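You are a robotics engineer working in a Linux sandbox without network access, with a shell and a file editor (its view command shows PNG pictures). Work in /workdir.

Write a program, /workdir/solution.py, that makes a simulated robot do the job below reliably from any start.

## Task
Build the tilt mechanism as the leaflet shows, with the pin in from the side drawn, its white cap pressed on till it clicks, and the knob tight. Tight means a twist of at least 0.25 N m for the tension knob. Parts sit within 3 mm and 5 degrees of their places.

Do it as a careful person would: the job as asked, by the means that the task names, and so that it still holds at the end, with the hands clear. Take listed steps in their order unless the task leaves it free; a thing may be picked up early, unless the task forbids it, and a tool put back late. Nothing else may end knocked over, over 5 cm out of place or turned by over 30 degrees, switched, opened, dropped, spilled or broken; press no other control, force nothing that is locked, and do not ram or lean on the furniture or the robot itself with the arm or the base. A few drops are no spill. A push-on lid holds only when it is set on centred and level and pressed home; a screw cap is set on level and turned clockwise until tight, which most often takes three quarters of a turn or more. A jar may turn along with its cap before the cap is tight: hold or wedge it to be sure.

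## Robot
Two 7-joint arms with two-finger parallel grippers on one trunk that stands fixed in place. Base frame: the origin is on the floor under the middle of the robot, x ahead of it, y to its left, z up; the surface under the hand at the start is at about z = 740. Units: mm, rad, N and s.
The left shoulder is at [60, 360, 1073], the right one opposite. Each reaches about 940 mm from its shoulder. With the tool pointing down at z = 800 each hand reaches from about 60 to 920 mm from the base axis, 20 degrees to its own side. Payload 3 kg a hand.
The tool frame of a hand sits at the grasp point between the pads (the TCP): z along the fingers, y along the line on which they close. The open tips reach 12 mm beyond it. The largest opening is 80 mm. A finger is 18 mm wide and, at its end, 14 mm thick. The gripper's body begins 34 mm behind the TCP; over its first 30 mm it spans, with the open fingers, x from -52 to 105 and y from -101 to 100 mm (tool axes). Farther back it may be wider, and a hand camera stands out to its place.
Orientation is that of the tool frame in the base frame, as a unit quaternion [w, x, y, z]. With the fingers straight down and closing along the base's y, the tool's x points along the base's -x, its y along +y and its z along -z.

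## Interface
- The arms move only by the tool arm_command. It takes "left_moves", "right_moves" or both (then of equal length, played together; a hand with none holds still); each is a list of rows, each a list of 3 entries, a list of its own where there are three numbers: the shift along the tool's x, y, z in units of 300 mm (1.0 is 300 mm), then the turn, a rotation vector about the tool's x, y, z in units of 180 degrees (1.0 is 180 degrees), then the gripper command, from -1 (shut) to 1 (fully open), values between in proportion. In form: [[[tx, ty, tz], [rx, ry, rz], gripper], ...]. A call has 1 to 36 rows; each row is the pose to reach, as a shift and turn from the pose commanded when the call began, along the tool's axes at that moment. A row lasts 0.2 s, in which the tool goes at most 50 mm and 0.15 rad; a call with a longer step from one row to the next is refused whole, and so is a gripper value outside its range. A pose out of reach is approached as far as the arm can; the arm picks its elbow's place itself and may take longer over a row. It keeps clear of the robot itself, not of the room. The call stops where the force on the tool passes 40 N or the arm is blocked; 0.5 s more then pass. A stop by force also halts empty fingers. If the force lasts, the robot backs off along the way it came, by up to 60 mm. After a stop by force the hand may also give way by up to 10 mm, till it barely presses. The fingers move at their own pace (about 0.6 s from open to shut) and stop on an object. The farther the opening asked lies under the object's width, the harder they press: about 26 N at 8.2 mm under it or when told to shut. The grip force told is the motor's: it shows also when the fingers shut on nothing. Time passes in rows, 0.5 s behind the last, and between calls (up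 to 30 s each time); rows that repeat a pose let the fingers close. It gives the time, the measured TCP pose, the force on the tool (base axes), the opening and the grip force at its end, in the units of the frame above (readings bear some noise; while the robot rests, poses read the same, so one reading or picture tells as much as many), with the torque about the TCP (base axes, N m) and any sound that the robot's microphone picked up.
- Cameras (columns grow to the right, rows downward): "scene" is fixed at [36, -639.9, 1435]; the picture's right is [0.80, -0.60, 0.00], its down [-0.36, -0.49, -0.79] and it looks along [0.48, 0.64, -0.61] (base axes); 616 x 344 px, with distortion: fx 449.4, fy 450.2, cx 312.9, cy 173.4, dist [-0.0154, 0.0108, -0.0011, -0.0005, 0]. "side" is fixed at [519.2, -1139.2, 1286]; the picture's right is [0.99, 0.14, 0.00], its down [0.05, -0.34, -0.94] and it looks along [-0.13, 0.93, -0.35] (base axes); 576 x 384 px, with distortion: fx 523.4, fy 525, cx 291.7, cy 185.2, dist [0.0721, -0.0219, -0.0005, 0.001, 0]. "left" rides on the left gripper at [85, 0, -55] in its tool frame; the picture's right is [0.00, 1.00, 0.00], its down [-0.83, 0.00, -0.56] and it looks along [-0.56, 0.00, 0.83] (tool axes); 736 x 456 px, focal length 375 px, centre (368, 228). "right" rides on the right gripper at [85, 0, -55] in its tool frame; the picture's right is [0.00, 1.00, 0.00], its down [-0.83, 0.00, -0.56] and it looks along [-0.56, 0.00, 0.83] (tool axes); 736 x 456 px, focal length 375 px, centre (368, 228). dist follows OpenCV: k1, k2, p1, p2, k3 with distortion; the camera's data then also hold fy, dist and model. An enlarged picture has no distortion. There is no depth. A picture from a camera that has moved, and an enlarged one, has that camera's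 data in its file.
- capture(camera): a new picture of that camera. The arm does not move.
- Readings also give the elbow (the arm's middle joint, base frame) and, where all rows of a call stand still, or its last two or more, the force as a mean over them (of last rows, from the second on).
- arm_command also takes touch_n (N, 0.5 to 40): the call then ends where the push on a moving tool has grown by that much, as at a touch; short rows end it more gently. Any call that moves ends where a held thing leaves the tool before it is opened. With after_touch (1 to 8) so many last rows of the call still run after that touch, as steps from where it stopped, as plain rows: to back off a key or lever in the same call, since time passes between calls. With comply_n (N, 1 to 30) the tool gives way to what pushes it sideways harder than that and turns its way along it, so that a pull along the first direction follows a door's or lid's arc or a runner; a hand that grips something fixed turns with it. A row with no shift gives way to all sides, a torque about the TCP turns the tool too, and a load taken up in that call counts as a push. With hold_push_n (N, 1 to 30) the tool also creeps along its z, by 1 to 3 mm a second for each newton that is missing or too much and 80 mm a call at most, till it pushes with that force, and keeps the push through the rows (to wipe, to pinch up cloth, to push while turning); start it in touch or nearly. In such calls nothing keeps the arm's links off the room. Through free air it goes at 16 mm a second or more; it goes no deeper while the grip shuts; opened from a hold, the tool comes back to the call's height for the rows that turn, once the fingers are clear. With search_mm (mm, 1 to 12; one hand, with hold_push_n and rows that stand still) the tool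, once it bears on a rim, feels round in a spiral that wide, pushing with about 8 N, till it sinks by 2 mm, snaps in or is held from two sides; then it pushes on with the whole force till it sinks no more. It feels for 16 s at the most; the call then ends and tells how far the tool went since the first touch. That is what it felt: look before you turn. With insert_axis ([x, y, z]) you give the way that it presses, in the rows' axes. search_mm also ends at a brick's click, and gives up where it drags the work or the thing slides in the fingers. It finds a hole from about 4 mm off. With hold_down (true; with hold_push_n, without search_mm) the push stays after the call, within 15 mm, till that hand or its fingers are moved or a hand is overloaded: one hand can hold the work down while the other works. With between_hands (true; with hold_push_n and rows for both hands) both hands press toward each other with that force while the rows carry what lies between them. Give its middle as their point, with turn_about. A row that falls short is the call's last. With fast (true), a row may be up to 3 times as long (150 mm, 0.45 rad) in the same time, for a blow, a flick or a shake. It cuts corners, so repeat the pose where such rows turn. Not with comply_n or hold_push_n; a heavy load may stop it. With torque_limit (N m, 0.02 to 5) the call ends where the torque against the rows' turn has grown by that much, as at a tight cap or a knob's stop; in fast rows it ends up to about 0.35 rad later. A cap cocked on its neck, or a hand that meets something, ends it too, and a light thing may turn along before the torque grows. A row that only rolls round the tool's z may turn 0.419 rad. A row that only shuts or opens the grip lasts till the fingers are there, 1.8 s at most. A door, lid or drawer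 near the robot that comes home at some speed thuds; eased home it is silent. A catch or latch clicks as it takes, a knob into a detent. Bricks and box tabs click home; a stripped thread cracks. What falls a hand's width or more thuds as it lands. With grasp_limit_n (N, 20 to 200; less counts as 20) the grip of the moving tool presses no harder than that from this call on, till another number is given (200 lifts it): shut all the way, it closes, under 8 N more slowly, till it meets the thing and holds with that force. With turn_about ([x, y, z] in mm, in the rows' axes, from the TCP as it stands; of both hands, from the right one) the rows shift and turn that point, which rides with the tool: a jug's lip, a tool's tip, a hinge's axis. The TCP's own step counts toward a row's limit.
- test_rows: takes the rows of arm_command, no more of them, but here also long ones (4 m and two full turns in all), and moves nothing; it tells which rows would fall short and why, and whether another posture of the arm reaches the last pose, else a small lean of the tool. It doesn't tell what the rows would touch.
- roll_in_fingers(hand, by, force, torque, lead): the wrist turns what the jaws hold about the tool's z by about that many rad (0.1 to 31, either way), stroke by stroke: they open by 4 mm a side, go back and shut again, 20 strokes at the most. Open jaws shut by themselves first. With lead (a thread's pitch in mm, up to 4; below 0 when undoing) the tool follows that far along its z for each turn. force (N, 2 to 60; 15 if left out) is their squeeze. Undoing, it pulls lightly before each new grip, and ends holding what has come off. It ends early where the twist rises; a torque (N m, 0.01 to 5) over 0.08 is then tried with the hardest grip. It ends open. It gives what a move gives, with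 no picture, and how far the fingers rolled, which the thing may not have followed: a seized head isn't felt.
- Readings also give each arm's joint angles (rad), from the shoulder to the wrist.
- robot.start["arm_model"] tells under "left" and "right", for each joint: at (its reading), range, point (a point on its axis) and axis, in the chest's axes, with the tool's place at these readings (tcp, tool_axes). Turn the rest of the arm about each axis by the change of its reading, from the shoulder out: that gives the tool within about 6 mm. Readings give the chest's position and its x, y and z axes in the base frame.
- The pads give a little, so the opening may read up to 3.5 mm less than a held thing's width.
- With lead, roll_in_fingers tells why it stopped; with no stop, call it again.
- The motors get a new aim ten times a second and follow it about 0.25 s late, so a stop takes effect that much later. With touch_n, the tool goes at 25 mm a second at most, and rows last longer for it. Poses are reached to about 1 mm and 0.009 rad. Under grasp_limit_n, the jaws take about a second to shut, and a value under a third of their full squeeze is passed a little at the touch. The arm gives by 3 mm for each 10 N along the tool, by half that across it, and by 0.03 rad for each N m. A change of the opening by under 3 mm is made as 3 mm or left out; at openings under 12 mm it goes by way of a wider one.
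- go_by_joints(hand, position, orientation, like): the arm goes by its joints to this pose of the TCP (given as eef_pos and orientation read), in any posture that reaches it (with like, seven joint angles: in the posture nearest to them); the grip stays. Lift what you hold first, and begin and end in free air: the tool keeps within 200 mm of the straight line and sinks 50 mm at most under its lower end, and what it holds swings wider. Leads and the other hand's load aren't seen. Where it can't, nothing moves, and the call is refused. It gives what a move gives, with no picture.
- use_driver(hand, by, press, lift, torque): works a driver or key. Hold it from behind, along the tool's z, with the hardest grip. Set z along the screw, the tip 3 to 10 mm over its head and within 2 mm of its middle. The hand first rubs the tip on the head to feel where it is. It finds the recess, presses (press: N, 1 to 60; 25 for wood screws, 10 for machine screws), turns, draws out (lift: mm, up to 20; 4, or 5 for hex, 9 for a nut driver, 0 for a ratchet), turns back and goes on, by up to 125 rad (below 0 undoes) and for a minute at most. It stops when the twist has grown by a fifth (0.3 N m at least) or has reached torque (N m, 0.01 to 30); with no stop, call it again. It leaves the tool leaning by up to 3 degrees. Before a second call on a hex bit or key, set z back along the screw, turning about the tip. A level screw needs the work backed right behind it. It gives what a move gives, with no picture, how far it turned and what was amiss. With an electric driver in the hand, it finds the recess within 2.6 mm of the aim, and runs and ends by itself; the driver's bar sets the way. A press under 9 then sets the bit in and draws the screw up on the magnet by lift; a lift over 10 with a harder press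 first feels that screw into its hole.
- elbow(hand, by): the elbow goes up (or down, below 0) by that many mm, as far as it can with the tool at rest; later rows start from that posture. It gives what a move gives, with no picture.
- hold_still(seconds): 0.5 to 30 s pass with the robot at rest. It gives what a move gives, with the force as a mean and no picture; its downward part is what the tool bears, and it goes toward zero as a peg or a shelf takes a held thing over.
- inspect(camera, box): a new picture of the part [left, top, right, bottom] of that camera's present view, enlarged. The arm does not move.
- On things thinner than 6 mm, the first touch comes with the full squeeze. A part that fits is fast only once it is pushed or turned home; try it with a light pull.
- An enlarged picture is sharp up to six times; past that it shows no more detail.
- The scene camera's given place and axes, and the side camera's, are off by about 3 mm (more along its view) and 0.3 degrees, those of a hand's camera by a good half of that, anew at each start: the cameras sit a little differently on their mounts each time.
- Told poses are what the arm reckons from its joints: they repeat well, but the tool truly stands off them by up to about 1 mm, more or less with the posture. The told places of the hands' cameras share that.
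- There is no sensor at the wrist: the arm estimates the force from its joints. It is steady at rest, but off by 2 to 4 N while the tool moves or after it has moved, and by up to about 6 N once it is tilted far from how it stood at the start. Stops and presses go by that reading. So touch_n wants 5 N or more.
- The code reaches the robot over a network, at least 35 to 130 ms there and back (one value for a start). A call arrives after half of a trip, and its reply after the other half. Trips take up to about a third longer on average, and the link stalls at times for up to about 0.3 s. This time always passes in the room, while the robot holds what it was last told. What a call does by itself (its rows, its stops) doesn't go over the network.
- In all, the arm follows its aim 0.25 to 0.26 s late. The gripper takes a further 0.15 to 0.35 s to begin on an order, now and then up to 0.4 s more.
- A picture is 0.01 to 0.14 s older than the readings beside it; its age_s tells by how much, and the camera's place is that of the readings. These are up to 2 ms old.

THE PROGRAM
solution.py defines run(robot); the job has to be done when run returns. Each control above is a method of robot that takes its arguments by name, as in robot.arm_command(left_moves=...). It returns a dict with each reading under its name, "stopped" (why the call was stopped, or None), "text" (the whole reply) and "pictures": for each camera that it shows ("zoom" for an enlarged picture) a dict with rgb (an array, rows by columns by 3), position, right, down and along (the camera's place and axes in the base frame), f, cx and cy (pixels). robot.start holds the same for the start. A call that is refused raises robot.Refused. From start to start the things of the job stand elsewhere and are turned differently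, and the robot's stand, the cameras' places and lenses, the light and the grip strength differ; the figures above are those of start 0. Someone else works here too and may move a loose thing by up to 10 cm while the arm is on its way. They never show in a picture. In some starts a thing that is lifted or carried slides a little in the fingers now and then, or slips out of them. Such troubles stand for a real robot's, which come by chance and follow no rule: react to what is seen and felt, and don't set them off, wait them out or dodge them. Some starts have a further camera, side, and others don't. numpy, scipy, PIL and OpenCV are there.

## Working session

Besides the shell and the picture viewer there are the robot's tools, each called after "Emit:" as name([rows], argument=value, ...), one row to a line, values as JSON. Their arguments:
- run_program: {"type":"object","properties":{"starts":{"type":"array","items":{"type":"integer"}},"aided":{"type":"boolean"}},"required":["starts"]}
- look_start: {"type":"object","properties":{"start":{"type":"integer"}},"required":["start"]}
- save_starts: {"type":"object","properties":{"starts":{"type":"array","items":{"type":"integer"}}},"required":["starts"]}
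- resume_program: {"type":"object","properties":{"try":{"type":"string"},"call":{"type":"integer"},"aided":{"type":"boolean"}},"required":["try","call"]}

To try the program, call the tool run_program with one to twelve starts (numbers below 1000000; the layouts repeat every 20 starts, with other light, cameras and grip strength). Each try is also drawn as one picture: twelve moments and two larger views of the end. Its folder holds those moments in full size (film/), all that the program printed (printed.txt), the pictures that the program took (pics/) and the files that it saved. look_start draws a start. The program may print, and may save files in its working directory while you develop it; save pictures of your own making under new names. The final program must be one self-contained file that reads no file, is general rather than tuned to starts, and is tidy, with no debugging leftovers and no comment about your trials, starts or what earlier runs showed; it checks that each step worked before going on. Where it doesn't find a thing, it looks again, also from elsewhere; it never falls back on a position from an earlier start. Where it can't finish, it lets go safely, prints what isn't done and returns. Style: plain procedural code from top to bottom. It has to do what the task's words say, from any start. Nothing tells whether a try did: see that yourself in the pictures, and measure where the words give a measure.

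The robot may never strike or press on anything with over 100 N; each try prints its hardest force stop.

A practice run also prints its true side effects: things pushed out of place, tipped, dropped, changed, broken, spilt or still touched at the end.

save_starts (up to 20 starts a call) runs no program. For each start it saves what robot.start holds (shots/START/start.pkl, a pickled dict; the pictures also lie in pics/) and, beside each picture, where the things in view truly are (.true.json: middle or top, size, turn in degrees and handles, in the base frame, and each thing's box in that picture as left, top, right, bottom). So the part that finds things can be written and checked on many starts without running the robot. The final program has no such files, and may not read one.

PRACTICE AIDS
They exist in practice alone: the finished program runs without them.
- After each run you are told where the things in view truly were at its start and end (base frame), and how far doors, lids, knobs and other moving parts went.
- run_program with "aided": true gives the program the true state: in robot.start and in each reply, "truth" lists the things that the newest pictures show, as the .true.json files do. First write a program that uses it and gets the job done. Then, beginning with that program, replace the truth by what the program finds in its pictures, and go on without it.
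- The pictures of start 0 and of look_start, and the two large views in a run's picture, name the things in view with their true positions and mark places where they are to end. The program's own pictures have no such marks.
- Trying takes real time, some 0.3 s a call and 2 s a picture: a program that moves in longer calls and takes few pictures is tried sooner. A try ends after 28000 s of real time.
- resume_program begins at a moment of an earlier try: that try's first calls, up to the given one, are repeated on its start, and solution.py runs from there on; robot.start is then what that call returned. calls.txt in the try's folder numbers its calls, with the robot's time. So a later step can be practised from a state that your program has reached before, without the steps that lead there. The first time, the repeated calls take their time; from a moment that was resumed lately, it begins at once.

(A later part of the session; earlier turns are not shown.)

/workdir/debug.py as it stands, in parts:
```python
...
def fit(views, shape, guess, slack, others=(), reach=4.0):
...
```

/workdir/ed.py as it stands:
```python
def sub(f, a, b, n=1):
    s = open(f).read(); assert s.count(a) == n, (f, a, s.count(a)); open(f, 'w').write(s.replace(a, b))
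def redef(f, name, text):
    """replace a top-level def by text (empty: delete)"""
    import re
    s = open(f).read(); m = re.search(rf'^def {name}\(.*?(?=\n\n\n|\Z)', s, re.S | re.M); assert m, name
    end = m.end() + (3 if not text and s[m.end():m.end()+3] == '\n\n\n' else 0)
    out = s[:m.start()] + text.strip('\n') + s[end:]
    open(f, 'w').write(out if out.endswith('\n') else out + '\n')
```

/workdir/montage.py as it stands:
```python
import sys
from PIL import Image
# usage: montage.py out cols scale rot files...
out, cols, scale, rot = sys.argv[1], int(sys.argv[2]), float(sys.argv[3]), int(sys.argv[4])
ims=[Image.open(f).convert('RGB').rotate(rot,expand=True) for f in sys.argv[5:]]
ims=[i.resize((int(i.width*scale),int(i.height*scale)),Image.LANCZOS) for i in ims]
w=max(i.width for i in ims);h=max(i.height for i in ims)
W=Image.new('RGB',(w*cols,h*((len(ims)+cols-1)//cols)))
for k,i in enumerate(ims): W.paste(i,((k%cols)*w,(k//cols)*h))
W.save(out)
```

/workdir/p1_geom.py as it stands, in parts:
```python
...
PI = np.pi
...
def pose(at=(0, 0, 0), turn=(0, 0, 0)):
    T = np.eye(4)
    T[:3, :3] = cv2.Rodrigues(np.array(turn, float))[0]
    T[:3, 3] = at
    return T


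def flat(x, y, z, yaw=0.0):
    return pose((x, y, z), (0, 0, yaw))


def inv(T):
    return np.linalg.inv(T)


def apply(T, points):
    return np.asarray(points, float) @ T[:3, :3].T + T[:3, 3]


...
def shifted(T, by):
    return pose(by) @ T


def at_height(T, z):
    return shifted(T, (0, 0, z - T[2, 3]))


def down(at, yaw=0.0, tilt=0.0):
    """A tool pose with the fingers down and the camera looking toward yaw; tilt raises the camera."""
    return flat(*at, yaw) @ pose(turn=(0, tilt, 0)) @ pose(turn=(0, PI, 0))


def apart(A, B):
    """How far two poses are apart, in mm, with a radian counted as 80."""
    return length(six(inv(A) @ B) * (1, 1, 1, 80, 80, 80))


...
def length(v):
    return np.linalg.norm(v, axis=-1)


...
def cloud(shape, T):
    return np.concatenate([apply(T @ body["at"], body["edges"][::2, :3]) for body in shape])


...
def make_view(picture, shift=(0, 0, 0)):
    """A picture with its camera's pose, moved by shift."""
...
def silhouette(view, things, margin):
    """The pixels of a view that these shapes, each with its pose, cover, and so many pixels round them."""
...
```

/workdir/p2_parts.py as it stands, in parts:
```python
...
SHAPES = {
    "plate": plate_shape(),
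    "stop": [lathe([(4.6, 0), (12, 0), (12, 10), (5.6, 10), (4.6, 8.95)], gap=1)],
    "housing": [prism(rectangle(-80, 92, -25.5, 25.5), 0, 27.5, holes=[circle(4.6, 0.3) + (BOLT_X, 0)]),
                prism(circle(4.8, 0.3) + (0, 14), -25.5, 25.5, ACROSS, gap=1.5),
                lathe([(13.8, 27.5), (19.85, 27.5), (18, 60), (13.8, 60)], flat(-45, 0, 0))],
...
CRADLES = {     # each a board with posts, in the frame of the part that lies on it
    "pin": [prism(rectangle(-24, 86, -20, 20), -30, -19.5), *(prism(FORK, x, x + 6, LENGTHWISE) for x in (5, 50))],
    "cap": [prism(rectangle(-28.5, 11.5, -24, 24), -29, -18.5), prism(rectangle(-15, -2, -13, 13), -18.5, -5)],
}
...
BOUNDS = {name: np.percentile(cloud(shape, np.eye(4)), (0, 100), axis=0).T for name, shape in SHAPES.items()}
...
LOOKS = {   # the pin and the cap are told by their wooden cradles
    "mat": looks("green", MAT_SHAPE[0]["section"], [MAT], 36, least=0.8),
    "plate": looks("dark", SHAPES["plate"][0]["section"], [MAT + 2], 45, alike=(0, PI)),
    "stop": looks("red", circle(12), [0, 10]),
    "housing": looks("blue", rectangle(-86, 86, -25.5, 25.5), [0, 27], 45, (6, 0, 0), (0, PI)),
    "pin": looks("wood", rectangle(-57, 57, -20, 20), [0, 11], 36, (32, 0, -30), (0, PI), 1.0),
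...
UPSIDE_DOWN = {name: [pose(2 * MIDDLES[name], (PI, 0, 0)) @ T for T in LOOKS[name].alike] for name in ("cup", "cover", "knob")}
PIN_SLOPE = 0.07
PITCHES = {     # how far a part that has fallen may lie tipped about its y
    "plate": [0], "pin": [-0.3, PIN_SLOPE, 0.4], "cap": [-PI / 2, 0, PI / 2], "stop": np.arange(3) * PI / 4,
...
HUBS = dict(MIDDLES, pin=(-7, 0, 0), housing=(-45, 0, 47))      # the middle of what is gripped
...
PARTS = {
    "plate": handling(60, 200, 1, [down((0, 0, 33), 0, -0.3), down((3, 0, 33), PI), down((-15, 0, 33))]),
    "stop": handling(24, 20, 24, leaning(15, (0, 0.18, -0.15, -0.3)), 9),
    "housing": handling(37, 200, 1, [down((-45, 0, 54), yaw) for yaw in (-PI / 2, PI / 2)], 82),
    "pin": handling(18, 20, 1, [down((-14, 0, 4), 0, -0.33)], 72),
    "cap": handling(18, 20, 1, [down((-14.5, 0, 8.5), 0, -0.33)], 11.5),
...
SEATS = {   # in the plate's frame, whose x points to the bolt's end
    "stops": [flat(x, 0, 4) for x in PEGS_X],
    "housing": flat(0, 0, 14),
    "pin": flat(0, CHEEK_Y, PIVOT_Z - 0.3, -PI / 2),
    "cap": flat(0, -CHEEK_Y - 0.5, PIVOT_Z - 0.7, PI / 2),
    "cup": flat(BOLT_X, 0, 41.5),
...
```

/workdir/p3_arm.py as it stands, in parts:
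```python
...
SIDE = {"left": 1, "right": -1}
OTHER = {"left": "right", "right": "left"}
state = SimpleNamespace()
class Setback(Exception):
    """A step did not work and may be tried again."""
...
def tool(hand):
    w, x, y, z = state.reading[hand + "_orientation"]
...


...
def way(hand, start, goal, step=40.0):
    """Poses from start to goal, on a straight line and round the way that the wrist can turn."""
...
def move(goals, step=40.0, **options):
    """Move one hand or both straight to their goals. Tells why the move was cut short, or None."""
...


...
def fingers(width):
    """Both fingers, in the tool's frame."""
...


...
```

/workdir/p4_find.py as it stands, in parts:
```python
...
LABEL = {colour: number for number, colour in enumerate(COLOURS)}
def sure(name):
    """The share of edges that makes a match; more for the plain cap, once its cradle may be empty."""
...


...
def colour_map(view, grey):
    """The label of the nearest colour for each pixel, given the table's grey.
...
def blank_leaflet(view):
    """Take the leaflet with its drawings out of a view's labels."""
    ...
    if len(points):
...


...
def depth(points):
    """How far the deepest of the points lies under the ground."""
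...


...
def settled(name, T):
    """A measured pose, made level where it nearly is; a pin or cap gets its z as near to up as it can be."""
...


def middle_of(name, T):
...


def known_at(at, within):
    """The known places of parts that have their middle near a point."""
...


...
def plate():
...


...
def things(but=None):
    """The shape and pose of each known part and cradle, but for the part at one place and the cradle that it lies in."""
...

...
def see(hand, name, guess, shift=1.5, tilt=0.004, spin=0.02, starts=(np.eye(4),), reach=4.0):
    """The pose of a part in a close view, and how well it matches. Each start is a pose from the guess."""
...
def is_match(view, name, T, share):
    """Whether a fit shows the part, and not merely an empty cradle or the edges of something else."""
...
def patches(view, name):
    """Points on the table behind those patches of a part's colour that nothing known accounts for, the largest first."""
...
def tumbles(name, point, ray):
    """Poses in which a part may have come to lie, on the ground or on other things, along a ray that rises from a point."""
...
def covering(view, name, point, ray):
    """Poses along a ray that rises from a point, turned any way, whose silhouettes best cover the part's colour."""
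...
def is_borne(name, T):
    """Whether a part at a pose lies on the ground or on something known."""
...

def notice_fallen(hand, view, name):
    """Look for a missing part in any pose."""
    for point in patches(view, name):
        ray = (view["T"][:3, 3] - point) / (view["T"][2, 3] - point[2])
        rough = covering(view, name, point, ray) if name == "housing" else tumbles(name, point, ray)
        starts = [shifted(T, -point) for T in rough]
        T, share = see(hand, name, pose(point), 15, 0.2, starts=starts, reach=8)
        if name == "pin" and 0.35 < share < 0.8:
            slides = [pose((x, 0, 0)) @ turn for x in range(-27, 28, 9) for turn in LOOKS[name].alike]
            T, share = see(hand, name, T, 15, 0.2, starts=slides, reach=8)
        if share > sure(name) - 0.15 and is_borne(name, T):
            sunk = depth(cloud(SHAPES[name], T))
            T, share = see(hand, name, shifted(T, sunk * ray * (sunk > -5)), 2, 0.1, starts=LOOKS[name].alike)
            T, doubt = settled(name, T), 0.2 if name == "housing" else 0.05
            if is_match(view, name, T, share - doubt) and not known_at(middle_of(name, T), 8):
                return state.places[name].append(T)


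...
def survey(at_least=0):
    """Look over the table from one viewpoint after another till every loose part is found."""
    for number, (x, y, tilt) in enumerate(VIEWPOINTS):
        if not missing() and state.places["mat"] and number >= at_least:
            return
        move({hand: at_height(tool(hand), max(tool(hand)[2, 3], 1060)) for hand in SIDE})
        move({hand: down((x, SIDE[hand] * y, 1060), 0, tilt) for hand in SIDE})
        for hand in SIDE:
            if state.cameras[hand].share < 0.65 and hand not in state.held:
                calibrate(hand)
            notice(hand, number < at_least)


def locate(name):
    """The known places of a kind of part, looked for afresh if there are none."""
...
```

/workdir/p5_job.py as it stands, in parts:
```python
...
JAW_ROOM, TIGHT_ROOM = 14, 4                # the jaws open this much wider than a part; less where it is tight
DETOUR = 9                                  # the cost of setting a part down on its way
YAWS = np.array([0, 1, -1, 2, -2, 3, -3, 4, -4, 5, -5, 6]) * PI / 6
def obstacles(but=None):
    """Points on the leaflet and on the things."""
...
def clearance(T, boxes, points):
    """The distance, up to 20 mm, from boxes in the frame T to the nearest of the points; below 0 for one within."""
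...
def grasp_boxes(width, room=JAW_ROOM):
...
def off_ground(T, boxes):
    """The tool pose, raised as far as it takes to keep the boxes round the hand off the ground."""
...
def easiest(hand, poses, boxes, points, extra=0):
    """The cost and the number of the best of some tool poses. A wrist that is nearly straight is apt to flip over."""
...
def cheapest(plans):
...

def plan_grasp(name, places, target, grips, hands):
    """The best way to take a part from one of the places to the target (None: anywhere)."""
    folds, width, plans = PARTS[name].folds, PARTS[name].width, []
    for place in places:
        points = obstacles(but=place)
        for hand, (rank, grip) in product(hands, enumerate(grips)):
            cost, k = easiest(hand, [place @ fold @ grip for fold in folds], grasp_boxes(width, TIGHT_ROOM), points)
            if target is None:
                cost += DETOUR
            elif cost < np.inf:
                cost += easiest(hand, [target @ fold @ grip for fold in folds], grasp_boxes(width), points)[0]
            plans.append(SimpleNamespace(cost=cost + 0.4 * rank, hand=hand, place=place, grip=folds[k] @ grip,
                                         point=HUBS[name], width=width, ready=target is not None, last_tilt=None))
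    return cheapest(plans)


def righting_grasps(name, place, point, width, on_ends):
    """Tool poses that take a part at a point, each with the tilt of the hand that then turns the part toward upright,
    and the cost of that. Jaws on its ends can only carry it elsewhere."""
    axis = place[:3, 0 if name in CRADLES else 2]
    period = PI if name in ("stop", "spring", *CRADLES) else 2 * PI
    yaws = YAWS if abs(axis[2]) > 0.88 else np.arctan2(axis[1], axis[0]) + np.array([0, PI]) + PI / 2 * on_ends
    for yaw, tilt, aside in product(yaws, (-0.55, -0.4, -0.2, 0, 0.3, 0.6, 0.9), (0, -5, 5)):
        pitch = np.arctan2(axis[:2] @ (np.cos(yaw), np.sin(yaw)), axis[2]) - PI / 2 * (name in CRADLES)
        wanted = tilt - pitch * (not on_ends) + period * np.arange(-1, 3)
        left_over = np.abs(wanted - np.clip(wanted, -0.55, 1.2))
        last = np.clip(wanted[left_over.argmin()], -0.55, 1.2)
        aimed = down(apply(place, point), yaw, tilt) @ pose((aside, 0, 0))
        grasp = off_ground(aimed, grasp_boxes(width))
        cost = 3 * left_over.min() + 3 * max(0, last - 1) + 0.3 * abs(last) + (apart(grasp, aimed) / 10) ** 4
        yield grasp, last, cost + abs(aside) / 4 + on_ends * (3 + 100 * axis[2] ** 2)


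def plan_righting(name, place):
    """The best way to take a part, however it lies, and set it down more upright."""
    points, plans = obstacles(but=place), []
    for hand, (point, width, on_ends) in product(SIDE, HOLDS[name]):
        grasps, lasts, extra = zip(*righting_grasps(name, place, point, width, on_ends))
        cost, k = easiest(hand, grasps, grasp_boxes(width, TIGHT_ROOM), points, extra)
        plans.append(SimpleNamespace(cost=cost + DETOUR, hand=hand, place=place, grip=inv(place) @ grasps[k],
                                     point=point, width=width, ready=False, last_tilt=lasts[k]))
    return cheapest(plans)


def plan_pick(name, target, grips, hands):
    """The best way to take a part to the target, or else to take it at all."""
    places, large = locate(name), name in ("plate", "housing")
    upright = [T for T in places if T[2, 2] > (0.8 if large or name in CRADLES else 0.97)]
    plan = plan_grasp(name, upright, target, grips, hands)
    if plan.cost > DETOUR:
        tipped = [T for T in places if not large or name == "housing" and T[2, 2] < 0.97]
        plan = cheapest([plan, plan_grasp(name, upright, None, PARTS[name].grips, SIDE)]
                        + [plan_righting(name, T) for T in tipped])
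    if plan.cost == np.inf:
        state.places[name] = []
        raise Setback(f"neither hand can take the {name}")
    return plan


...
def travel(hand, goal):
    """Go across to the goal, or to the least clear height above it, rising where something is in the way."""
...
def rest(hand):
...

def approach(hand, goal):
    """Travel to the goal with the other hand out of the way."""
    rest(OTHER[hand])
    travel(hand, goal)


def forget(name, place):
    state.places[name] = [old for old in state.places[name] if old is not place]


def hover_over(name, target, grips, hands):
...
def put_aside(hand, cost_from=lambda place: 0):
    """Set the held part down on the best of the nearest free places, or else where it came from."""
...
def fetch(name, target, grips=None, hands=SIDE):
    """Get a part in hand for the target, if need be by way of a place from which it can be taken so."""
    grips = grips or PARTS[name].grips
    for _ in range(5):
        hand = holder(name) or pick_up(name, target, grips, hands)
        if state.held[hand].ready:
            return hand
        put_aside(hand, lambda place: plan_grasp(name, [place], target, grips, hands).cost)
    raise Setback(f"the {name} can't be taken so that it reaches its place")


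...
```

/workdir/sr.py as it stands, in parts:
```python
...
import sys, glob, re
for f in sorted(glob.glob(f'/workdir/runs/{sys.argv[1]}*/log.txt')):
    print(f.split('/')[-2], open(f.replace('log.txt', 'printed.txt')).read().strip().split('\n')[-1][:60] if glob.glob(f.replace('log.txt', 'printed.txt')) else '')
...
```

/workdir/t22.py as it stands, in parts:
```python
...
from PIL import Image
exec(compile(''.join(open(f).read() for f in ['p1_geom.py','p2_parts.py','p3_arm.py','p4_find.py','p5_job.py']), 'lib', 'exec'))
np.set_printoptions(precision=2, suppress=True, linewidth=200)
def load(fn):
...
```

```bash
cd /workdir && cat > /tmp/e1.py <<'EOF'
import sys; sys.path.insert(0, '/workdir')
from ed import *
f = 'p5_job.py'
redef(f, 'plan_grasp', '''
def best_turn(hand, name, place, grip, room, points):
    """The cost of a grip on a part at a place, in the best of the turns that leave the part the same, and that grip."""
    part = PARTS[name]
    cost, k = easiest(hand, [place @ fold @ grip for fold in part.folds], grasp_boxes(part.width, room), points)
    return cost, part.folds[k] @ grip


def arrival(name, place, target, grips, hands):
    """The least cost of holding a part at the target, once it has left its place."""
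    points = obstacles(but=place)
    return min(best_turn(hand, name, target, grip, JAW_ROOM, points)[0] for hand in hands for grip in grips)


def plan_grasp(name, place, target, grips, hands):
    """The best way to take an upright part from its place to the target (None: anywhere)."""
    points, plans = obstacles(but=place), []
    upright = place[2, 2] > (0.8 if name in ("plate", "housing", *CRADLES) else 0.97)
    for hand, (rank, grip) in product(hands, enumerate(grips)) if upright else ():
        cost, turned = best_turn(hand, name, place, grip, TIGHT_ROOM, points)
        if target is not None and cost < np.inf:
            cost += best_turn(hand, name, target, grip, JAW_ROOM, points)[0]
        plans.append(SimpleNamespace(cost=cost + 0.4 * rank, hand=hand, place=place, grip=turned, point=HUBS[name],
                                     width=PARTS[name].width, ready=target is not None, last_tilt=None))
    return cheapest(plans)
''')
redef(f, 'righting_grasps', '''
def righting_grasps(name, place, point, width, on_ends):
    """Tool poses that take a part at a point, each with the tilt of the hand that then turns the part toward upright,
    and the cost of that. Jaws on its ends can only carry it elsewhere."""
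    axis = place[:3, 0 if name in CRADLES else 2]
    period = PI if name in ("stop", "spring", *CRADLES) else 2 * PI
    square = np.arctan2(axis[1], axis[0]) + np.array([0, PI]) + PI / 2 * on_ends
    yaws = product(YAWS, [0]) if abs(axis[2]) > 0.88 else product(square, (0, -0.35, 0.35))
    for (yaw, skew), tilt, aside in product(yaws, (-0.55, -0.4, -0.2, 0, 0.3, 0.6, 0.9), (0, -5, 5)):
        pitch = np.arctan2(axis[:2] @ (np.cos(yaw), np.sin(yaw)), axis[2]) - PI / 2 * (name in CRADLES)
        wanted = tilt - pitch * (not on_ends) + period * np.arange(-1, 3)
        left_over = np.abs(wanted - np.clip(wanted, -0.55, 1.2))
        last = np.clip(wanted[left_over.argmin()], -0.55, 1.2)
        aimed = down(apply(place, point), yaw + skew, tilt) @ pose((aside, 0, 0))
        grasp = off_ground(aimed, grasp_boxes(width))
        cost = 3 * left_over.min() + 3 * max(0, last - 1) + 0.3 * abs(last) + (apart(grasp, aimed) / 10) ** 4
        yield grasp, last, cost + abs(aside) / 4 + 25 * abs(skew) + on_ends * (3 + 100 * axis[2] ** 2)
''')
sub(f, "SimpleNamespace(cost=cost + DETOUR, hand=hand, place=place, grip=inv(place) @ grasps[k],\n                                     point=point, width=width, ready=False, last_tilt=lasts[k]))",
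       "SimpleNamespace(cost=cost, hand=hand, place=place, grip=inv(place) @ grasps[k], point=point,\n                                     width=width, ready=False, last_tilt=lasts[k]))")
redef(f, 'plan_pick', '''
def plan_detour(name, place, target, grips, hands):
    """The best way to take a part that is to be set down once on its way to the target."""
    plan = plan_grasp(name, place, None, PARTS[name].grips, SIDE)
    if name != "plate" and (name != "housing" or place[2, 2] < 0.97):
        plan = cheapest([plan, plan_righting(name, place)])
    plan.cost += DETOUR + arrival(name, place, target, grips, hands)
    return plan


def plan_pick(name, target, grips, hands):
    """The best way to take a part to the target, straight or by a detour."""
    places = locate(name)
    plan = cheapest(plan_grasp(name, place, target, grips, hands) for place in places)
    if plan.cost > DETOUR:
        plan = cheapest([plan] + [plan_detour(name, place, target, grips, hands) for place in places])
    if plan.cost == np.inf:
        state.places[name] = []
        raise Setback(f"neither hand can take the {name}")
    return plan
''')
sub(f, "        put_aside(hand, lambda place: plan_grasp(name, [place], target, grips, hands).cost)\n",
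       "        least = arrival(name, None, target, grips, hands)\n        put_aside(hand, lambda place: plan_grasp(name, place, target, grips, hands).cost - least)\n")
redef(f, 'approach', '''
def approach(hand, goal):
    """Travel to the goal with the other hand out of the way; where this one blocks the other, it gives way first."""
    try:
        rest(OTHER[hand])
    except Setback:
        rest(hand)
        rest(OTHER[hand])
    travel(hand, goal)
''')
sub('p4_find.py', """            return
        move({hand: at_height(tool(hand), max(tool(hand)[2, 3], 1060)) for hand in SIDE})
""", """            return
        for hand in SIDE:
            if SIDE[hand] * tool(hand)[1, 3] < 50 and state.places["mat"]:
                rest(hand)
        move({hand: at_height(tool(hand), max(tool(hand)[2, 3], 1060)) for hand in SIDE})
""")
EOF
python /tmp/e1.py && cat plan.py && cat t22.py | head -40
```

```text
"""offline planner harness"""
import pickle, copy, numpy as np
exec(compile(''.join(open(f).read() for f in ['p1_geom.py','p2_parts.py','p3_arm.py','p4_find.py','p5_job.py']), 'lib', 'exec'))
np.set_printoptions(precision=1, suppress=True, linewidth=200)
L = pickle.load(open('layouts.pkl','rb'))
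def setup(k):
    vars(state).update(copy.deepcopy(L[k]), held={}, built=[], reading=pickle.load(open(f'shots/{k}/start.pkl','rb')))
import glob, json, pickle, time, sys
from PIL import Image
exec(compile(''.join(open(f).read() for f in ['p1_geom.py','p2_parts.py','p3_arm.py','p4_find.py','p5_job.py']), 'lib', 'exec'))
np.set_printoptions(precision=2, suppress=True, linewidth=200)
def load(fn):
    d = json.load(open(fn[:-4] + '.json')); d['rgb'] = np.array(Image.open(fn).convert('RGB')); return d
def draw(view, shape, T, out):
    im = (255 * (view["soft"] / 255) ** 0.7).astype(np.uint8).copy()
    for u, v in project(view, apply(T, visible_edges(view, shape, T)[:, :3])):
        cv2.circle(im, (int(u * 8), int(v * 8)), 8, (255, 0, 255), -1, cv2.LINE_AA, 3)
    cv2.imwrite(out, im[::-1, ::-1, ::-1])
if __name__ == '__main__':
    run = '033_start359'
    vars(state).update(pickle.load(open(f'runs/{run}/state_187.pkl', 'rb')))
    print(state.cradles['pin'][:3, 3], yaw_of(state.cradles['pin']))
    C = [prism(rectangle(-25, 89, -20, 20), -30, -19, gap=1), prism(rectangle(5, 15, -9, 9), -19, -1, gap=1), prism(rectangle(53, 63, -9, 9), -19, -1, gap=1)]
    fs = sorted(glob.glob(f'runs/{run}/pics/*_zoom.png'))
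    print([f[-12:-9] for f in fs])
    for k, fn in enumerate([f for f in fs if f[-12:-9] in ('137', '141','163','179','180', '181')]):
        v = make_view(load(fn))
        T, s, n = fit([v], C[:1], state.cradles['pin'], [3,3,.3,.004,.004,.02], reach=6)
        print(fn, T[:3,3], s)
        draw(v, C, T, f'/tmp/c{k}.jpg')
```

```bash
cd /workdir && ls runs/037_start376/*.pkl runs/037_start378/*.pkl | tr '\n' ' '; cat > t32.py <<'EOF'
exec(open("t22.py").read().split("if __name__")[0])
def show(p, name):
    G = p.place @ p.grip
    print("  plan", name, p.hand, "ready" if p.ready else "RELAY", "cost %.2f" % p.cost, p.place[:3, 3], "gap %.1f" % clearance(G, grasp_boxes(p.width, 4), obstacles(but=p.place)), "w", p.width, "yaw %.0f" % np.degrees(np.arctan2(-G[0, 1], G[1, 1])), "tilt %.2f" % np.arcsin(G[2, 0]), "last", p.last_tilt)
vars(state).update(pickle.load(open('runs/037_start376/state_108.pkl', 'rb')))
state.places['stop'] = [flat(497.4, -148.4, 740), flat(725.3, 0.5, 747)]
tg = plate() @ SEATS['stops'][0]; print(plate()[:3, 3])
for T in state.places['stop']:
    print(arrival('stop', T, tg, PARTS['stop'].grips, SIDE))
    p = plan_grasp('stop', T, tg, PARTS['stop'].grips, SIDE)
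    if p.cost < np.inf: show(p, 'stop')
    p = plan_detour('stop', T, tg, PARTS['stop'].grips, SIDE)
    if p.cost < np.inf: show(p, 'stop')
vars(state).update(pickle.load(open('runs/037_start378/state_351.pkl', 'rb')))
T = plate() @ pose((47.4, -42.5, 17.3), np.radians((57.1, 42.9, -104.07))); state.places['cup'] = [T]
t0 = time.time(); show(plan_pick('cup', plate() @ SEATS['cup'] @ pose((0, 0, 9)), PARTS['cup'].grips, SIDE), 'cup'); print(time.time() - t0)
EOF
python t32.py; python t18.py
```

```text
runs/037_start376/state_108.pkl runs/037_start376/state_2.pkl runs/037_start376/state_28.pkl runs/037_start376/state_47.pkl runs/037_start376/state_72.pkl runs/037_start378/state_123.pkl runs/037_start378/state_197.pkl runs/037_start378/state_2.pkl runs/037_start378/state_226.pkl runs/037_start378/state_258.pkl runs/037_start378/state_30.pkl runs/037_start378/state_308.pkl runs/037_start378/state_328.pkl runs/037_start378/state_351.pkl runs/037_start378/state_490.pkl runs/037_start378/state_53.pkl [648.13 -28.45 743.28]
22.69791303370298
  plan stop right ready cost 23.41 [ 497.4 -148.4  740. ] gap 20.0 w 24 yaw 75 tilt 0.18 last None
  plan stop right RELAY cost 32.01 [ 497.4 -148.4  740. ] gap 20.0 w 24 yaw 75 tilt -0.00 last None
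4.001480725078254
  plan stop left ready cost 36.45 [725.3   0.5 747. ] gap 1.9 w 24 yaw 45 tilt 0.18 last None
  plan stop left RELAY cost 24.47 [725.3   0.5 747. ] gap 1.9 w 24 yaw 45 tilt 0.18 last None
  plan cup left RELAY cost 38.61 [618.76  80.85 760.34] gap 0.3 w 40 yaw -91 tilt 0.90 last -0.1579715353927268
0.5780882835388184
0 pla r2.2 sto l4.5 sto l3.6 hou l*11.8 pin l4.2 cap r5.7 cup r3.4 spr r0.9 cov r1.7 kno r0.9
1 pla r1.5 sto l3.0 sto l3.5 hou l2.9 pin l2.9 cap r4.3 cup r3.8 spr l1.5 cov r2.1 kno r1.4
2 pla l2.5 sto l4.8 sto l3.7 hou l3.2 pin l3.0 cap r3.0 cup r3.9 spr r1.6 cov r2.7 kno r2.1
3 pla r1.5 sto l5.0 sto l3.6 hou l3.2 pin l2.9 cap r3.6 cup r3.8 spr r1.6 cov r2.3 kno r1.3
4 pla r1.9 sto l4.5 sto l3.5 hou l2.6 pin l2.9 cap r3.6 cup r4.2 spr r1.5 cov r2.4 kno r1.4
5 pla l2.6 sto l4.9 sto l3.4 hou l3.0 pin l2.9 cap r3.7 cup r3.8 spr l1.4 cov r2.6 kno r1.5
6 pla r2.1 sto l4.6 sto l4.1 hou l2.3 pin l3.9 cap r5.8 cup r3.4 spr l1.5 cov r1.7 kno r0.9
7 pla l2.3 sto l4.7 sto l3.7 hou l2.6 pin l3.0 cap r3.1 cup r4.7 spr r1.6 cov r3.3 kno r1.8
8 pla l1.9 sto l5.5 sto l3.9 hou l2.8 pin l2.9 cap r3.6 cup r3.7 spr r1.3 cov r3.6 kno r1.3
9 pla r1.8 sto l4.5 sto l3.5 hou l2.4 pin l2.9 cap r4.1 cup r4.1 spr r1.4 cov l1.8 kno r1.4
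10 pla l2.1 sto l4.7 sto l3.6 hou l2.9 pin l3.0 cap r3.2 cup l4.6 spr l1.2 cov r2.8 kno l1.1
11 pla r1.9 sto l4.3 sto l3.4 hou l3.2 pin l4.1 cap r5.7 cup r3.4 spr r1.1 cov l1.6 kno r0.9
12 pla r2.1 sto l4.6 sto l3.5 hou l2.3 pin l2.9 cap r3.6 cup r4.5 spr r1.4 cov r2.6 kno r1.3
13 pla l1.5 sto r5.3 sto l3.6 hou l2.6 pin l2.8 cap r3.5 cup r3.7 spr r1.2 cov r1.9 kno r1.3
14 pla l1.6 sto l4.9 sto l3.6 hou l2.6 pin l2.8 cap r3.6 cup r3.7 spr r1.3 cov r2.5 kno r1.2
15 pla r2.2 sto l4.8 sto l3.6 hou l2.3 pin l2.7 cap r4.2 cup r3.5 spr r1.1 cov r1.9 kno r1.0
16 pla l1.9 sto r5.4 sto l4.3 hou l3.2 pin l2.9 cap r2.9 cup r3.6 spr r1.2 cov r3.1 kno r1.9
17 pla l2.0 sto l4.6 sto l3.7 hou l2.4 pin l2.8 cap r3.5 cup r3.7 spr r1.8 cov r1.9 kno l1.2
18 pla l2.2 sto l4.4 sto l3.8 hou l2.6 pin l2.9 cap r3.6 cup r3.9 spr l1.0 cov r2.5 kno r1.3
19 pla l2.1 sto l5.0 sto l4.0 hou l3.2 pin l3.0 cap r3.6 cup r3.9 spr r1.6 cov r2.5 kno r1.6
```

```bash
cd /workdir && d=runs/037_start369 && python montage.py /tmp/m.png 3 0.8 0 $d/fit_144.jpg $d/fit_150.jpg $d/fit_157.jpg $d/fit_159.jpg $d/fit_160.jpg $d/fit_162.jpg
```

```text
(no output)
```

View /tmp/m.png

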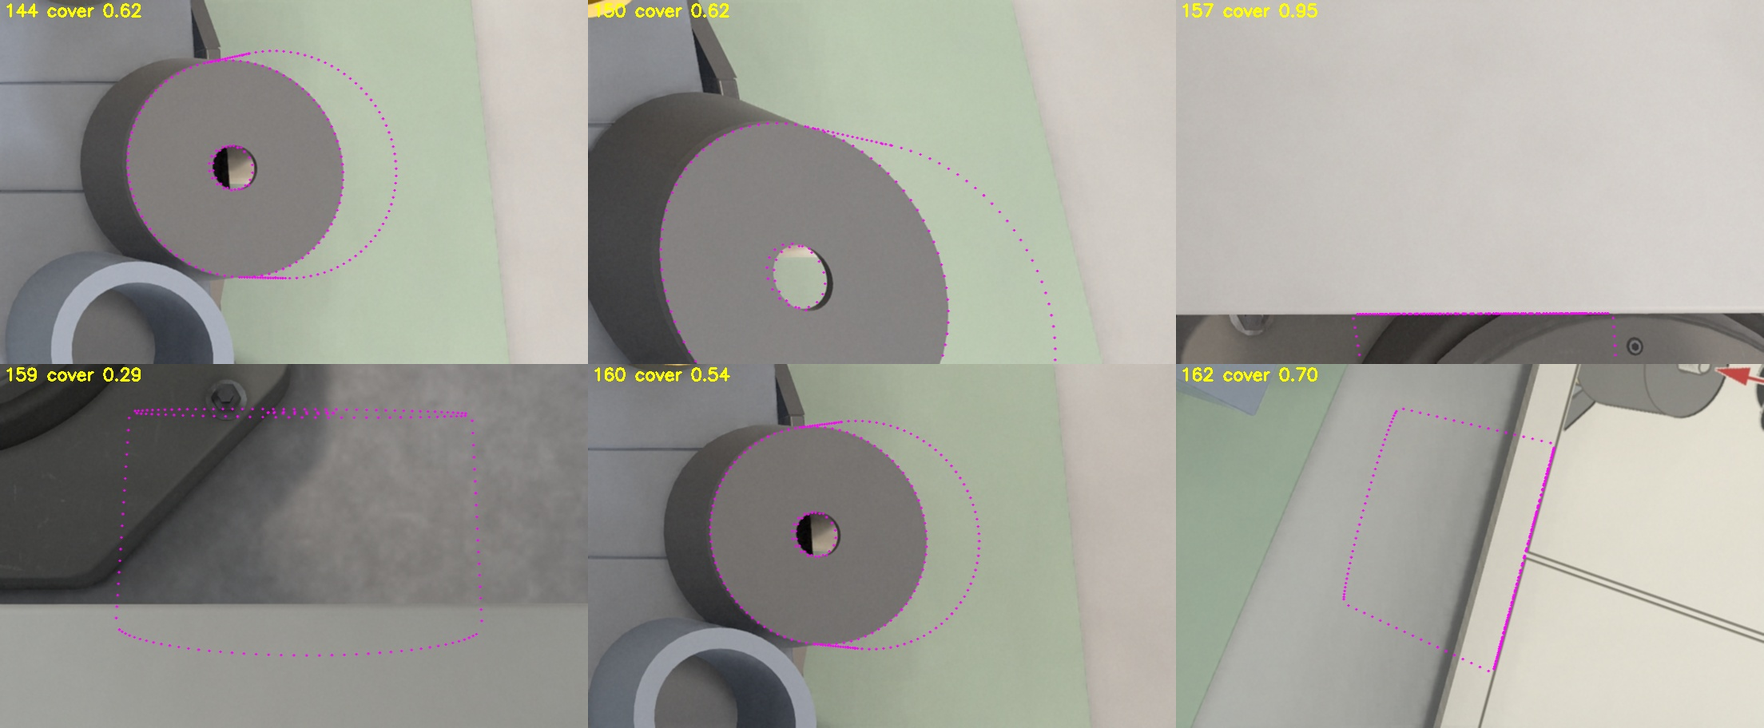

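```bash
cd /workdir && cat t27.py | head -40; ls runs/037_start369/pics | awk -F_ '$1>=525 && $1<=575' | grep -v json | tr '\n' ' '; sed -n 525,535p runs/037_start369/calls.txt | cut -c1-150
```

```text
exec(open('t22.py').read().split("if __name__")[0])
run = sys.argv[1]; at = np.array(eval(sys.argv[2])); lo, hi = int(sys.argv[3]), int(sys.argv[4])
st = sorted(glob.glob(f'runs/{run}/state_*.pkl'), key=lambda s: int(s.split('_')[-1][:-4]))[-1]
vars(state).update(pickle.load(open(st, 'rb'))); state.places['pin'] = []
n = 0
for fn in sorted(glob.glob(f'runs/{run}/pics/*t.png')):
    k = int(fn.split('/')[-1].split('_')[0]); hand = 'left' if 'left' in fn else 'right'
    if not lo <= k <= hi: continue
    v = make_view(load(fn)); Tl = v['T'] @ inv(state.cameras[hand].mount); v['hand'] = [(fingers(80), Tl)]
    if not in_sight(v, at): continue
    v['labels'] = colour_map(v, state.grey[hand]); blank_leaflet(v)
    P = patches(v, 'pin'); im = (255 * (v["soft"] / 255) ** 0.7).astype(np.uint8).copy()
    im[v['labels'] < 0] //= 2
    for p in P: cv2.circle(im, tuple(project(v, p).astype(int)), 12, (255, 0, 255), 1)
    cv2.circle(im, tuple(project(v, at).astype(int)), 50, (0, 255, 0), 1)
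    cv2.imwrite(f'/tmp/p{n}.jpg', im[::-1, ::-1, ::-1]); n += 1; print(fn, v['T'][:3, 3].round(), P.round().tolist())
529_zoom.png 530_zoom.png 535_zoom.png 536_zoom.png 538_zoom.png 539_right.png 542_zoom.png 556_left.png 557_zoom.png 558_zoom.png 559_zoom.png 560_right.png 563_zoom.png 564_left.png 567_zoom.png 525 667.7 s arm_command
526 669.1 s arm_command
527 670.0 s arm_command
528 671.0 s arm_command
529 672.5 s arm_command
530 675.3 s arm_command
531 675.3 s capture
532 676.0 s inspect
533 682.8 s inspect
534 683.0 s inspect
535 686.6 s capture
```

```bash
cd /workdir && cat > /tmp/e2.py <<'EOF'
import sys; sys.path.insert(0, '/workdir')
from ed import *
f = 'p4_find.py'
redef(f, 'notice_fallen', '''
def mirrored(view, name, T):
    """Poses from T in which an end of a round part shows the same, though the part is tilted the other way."""
    ends = [(np.array([0, 0, z]), apply(inv(T), view["T"][:3, 3]) - (0, 0, z)) for z in BOUNDS[name][2]]
    return [pose(end, PI * sight / length(sight)) @ pose(-end) for end, sight in ends if name in ("stop", *UPSIDE_DOWN)]


def shows_colour(view, name, T):
    """Whether a view shows the whole of a part at a pose, and mostly in its colour; a pin or cap has none."""
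    mask = silhouette(view, [(SHAPES[name], T)], 1)
    if name in CRADLES or name == "housing":
        return True
    return mask[1:-1, 1:-1].sum() == mask.sum() > 0 and np.mean(view["labels"][mask] == LABEL[LOOKS[name].colour]) > 0.3


def notice_fallen(hand, view, name):
    """Look for a missing part in any pose."""
    for point in patches(view, name):
        ray = (view["T"][:3, 3] - point) / (view["T"][2, 3] - point[2])
        rough = covering(view, name, point, ray) if name == "housing" else tumbles(name, point, ray)
        starts = [shifted(T, -point) for T in rough]
        T, share = see(hand, name, pose(point), 15, 0.2, starts=starts, reach=8)
        if name == "pin" and 0.35 < share < 0.8:
            slides = [pose((x, 0, 0)) @ turn for x in range(-27, 28, 9) for turn in LOOKS[name].alike]
            T, share = see(hand, name, T, 15, 0.2, starts=slides, reach=8)
        if share > sure(name) - 0.15 and is_borne(name, T):
            sunk = depth(cloud(SHAPES[name], T))
            T = shifted(T, sunk * ray * (sunk > -5))
            T, share = see(hand, name, T, 2, 0.1, starts=LOOKS[name].alike + mirrored(view, name, T))
            T, doubt = settled(name, T), 0.2 if name == "housing" else 0.05
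            if is_match(view, name, T, share - doubt) and shows_colour(view, name, T):
                if not known_at(middle_of(name, T), 8):
                    return state.places[name].append(T)
''')
EOF
python /tmp/e2.py; cat > t33.py <<'EOF'
# colour share of fallen parts in recorded runs: replays notice_fallen's last check on logged fits
exec(open('t22.py').read().split("if __name__")[0])
run = 'runs/037_start369'
vars(state).update(pickle.load(open(f'{run}/state_528.pkl', 'rb')))
fs = sorted(glob.glob(f'{run}/pics/*.png'))
print(len(fs), [f.split('/')[-1][:-4] for f in fs[-45:]])
EOF
python t33.py
```

```text
220 ['530_zoom', '535_zoom', '536_zoom', '538_zoom', '539_right', '542_zoom', '556_left', '557_zoom', '558_zoom', '559_zoom', '560_right', '563_zoom', '564_left', '567_zoom', '582_left', '583_zoom', '584_zoom', '585_zoom', '586_right', '589_left', '590_zoom', '591_zoom', '592_right', '595_left', '596_zoom', '597_zoom', '599_zoom', '600_zoom', '601_zoom', '602_right', '603_zoom', '606_left', '607_zoom', '608_zoom', '609_zoom', '610_zoom', '611_right', '615_zoom', '616_right', '620_left', '621_zoom', '622_zoom', '623_right', '624_zoom', '625_zoom']
```

```bash
cd /workdir && cat > t33.py <<'EOF'
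exec(open('t22.py').read().split("if __name__")[0])
run = 'runs/037_start369'
vars(state).update(pickle.load(open(f'{run}/state_528.pkl', 'rb')))
def whole(k, hand):
    v = make_view(load(f'{run}/pics/{k}_{hand}.png')); Tl = v['T'] @ inv(state.cameras[hand].mount); v['hand'] = [(fingers(80), Tl)]
    v['labels'] = colour_map(v, state.grey[hand]); blank_leaflet(v); return v
def rel(x): return plate() @ pose(x[:3], np.radians(x[3:]))
for k, z, T in ((582, 584, rel([-6.39, -37.17, 48.57, -37.47, 19.84, 64.92])), (595, 597, rel([-13.23, -40.59, 54.9, -31.38, 51.07, 77.63])), (620, 622, rel([-6.82, -36.65, 49.62, -32.79, 29.26, 87.22]))):
    w = whole(k, 'left')
    for z in (z - 1, z, z + 2):
        try: v = make_view(load(f'{run}/pics/{z}_zoom.png'))
        except Exception: continue
        others = [(s, A) for s, A in things() if length((A - T)[:3, 3]) < 150]
        res = [fit([v], SHAPES['cover'], T @ s, [2, 2, 2, .1, .1, 0], others, 4) for s in [np.eye(4)] + mirrored(w, 'cover', T)]
        B = max(res, key=lambda m: m[1] ** 3 * m[2])[0]
        m = silhouette(w, [(SHAPES['cover'], B)], 1)
        print(k, z, [(round(r[1], 2), r[2]) for r in res], B[:3, 3], B[2, :3], shows_colour(w, 'cover', B), np.mean(w['labels'][m] == LABEL['dark']))
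EOF
python t33.py
```

```text
582 583 [(0.56, 214), (0.04, 212), (0.98, 203)] [579.78  70.72 787.34] [-0.01  0.04  1.  ] True 0.8884628790519344
582 584 [(0.55, 214), (0.06, 213), (0.98, 203)] [579.71  70.61 787.32] [-0.01  0.04  1.  ] True 0.8853258975252701
595 596 [(0.0, 0), (0.0, 0), (0.0, 0)] [573.23  50.31 798.81] [-0.8   0.15  0.57] False 0.671744754239724
595 597 [(0.59, 137), (0.08, 120), (0.99, 137)] [580.44  70.67 787.68] [0.   0.04 1.  ] False 0.9193250725019774
595 599 [(0.59, 137), (0.06, 126), (0.99, 146)] [580.44  70.63 787.66] [0.   0.04 1.  ] False 0.919082762256194
620 621 [(0.56, 214), (0.07, 213), (0.98, 204)] [580.03  70.68 787.48] [0.01 0.04 1.  ] True 0.8865444482877897
620 622 [(0.57, 213), (0.05, 213), (0.97, 204)] [579.99  70.64 787.5 ] [0.01 0.04 1.  ] True 0.8870351060132082
620 624 [(0.0, 0), (0.0, 0), (0.0, 0)] [579.65  54.22 793.53] [-0.64 -0.03  0.77] True 0.6655473472128945
```

```bash
cd /workdir && cat > /tmp/e3.py <<'EOF'
import sys; sys.path.insert(0, '/workdir')
from ed import *
f = 'p4_find.py'
redef(f, 'mirrored', '''
def mirrored(view, name, T):
    """Poses from T in which an end of a round part shows the same, though the part is tilted the other way."""
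    ends = [(np.array([0, 0, z]), apply(inv(T), view["T"][:3, 3]) - (0, 0, z)) for z in BOUNDS[name][2]]
    return [pose(end, PI * sight / length(sight)) @ pose(-end) for end, sight in ends if name in ROUND]
''')
redef(f, 'shows_colour', '''
def shows_whole(view, name, T):
    """Whether a view shows the whole of a part at a pose, and a good share of it in the part's colour."""
    mask = silhouette(view, [(SHAPES[name], T)], 1)
    return mask[1:-1, 1:-1].sum() == mask.sum() < 4 * np.sum(view["labels"][mask] == LABEL[LOOKS[name].colour])
''')
sub(f, """            if is_match(view, name, T, share - doubt) and shows_colour(view, name, T):
                if not known_at(middle_of(name, T), 8):
                    return state.places[name].append(T)
""", """            plausible = not known_at(middle_of(name, T), 8) and (name not in ROUND or shows_whole(view, name, T))
            if plausible and is_match(view, name, T, share - doubt):
                return state.places[name].append(T)
""")
sub('p2_parts.py', 'PIN_SLOPE = 0.07\n', 'ROUND = ("stop", "cup", "spring", "cover", "knob")\nPIN_SLOPE = 0.07\n')
EOF
python /tmp/e3.py; cat > inject.txt <<'EOF'
cup*2 spring*2 cover*3 knob*2 noturn
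cup*2 spring*2 cover*3 knob*2 noturn
cup*2 spring*2 cover*3 knob*2 noturn
cup*2 spring*2 cover*3 knob*2 noturn
plate*1 stop*4 housing*2 stop=5
plate*1 stop*4 housing*2 stop=5
plate*1 stop*4 housing*2 stop=5
plate*1 stop*4 housing*2 stop=5
EOF
./build.sh debug.py inject.py stress.py
```

```text
1918 solution.py
```

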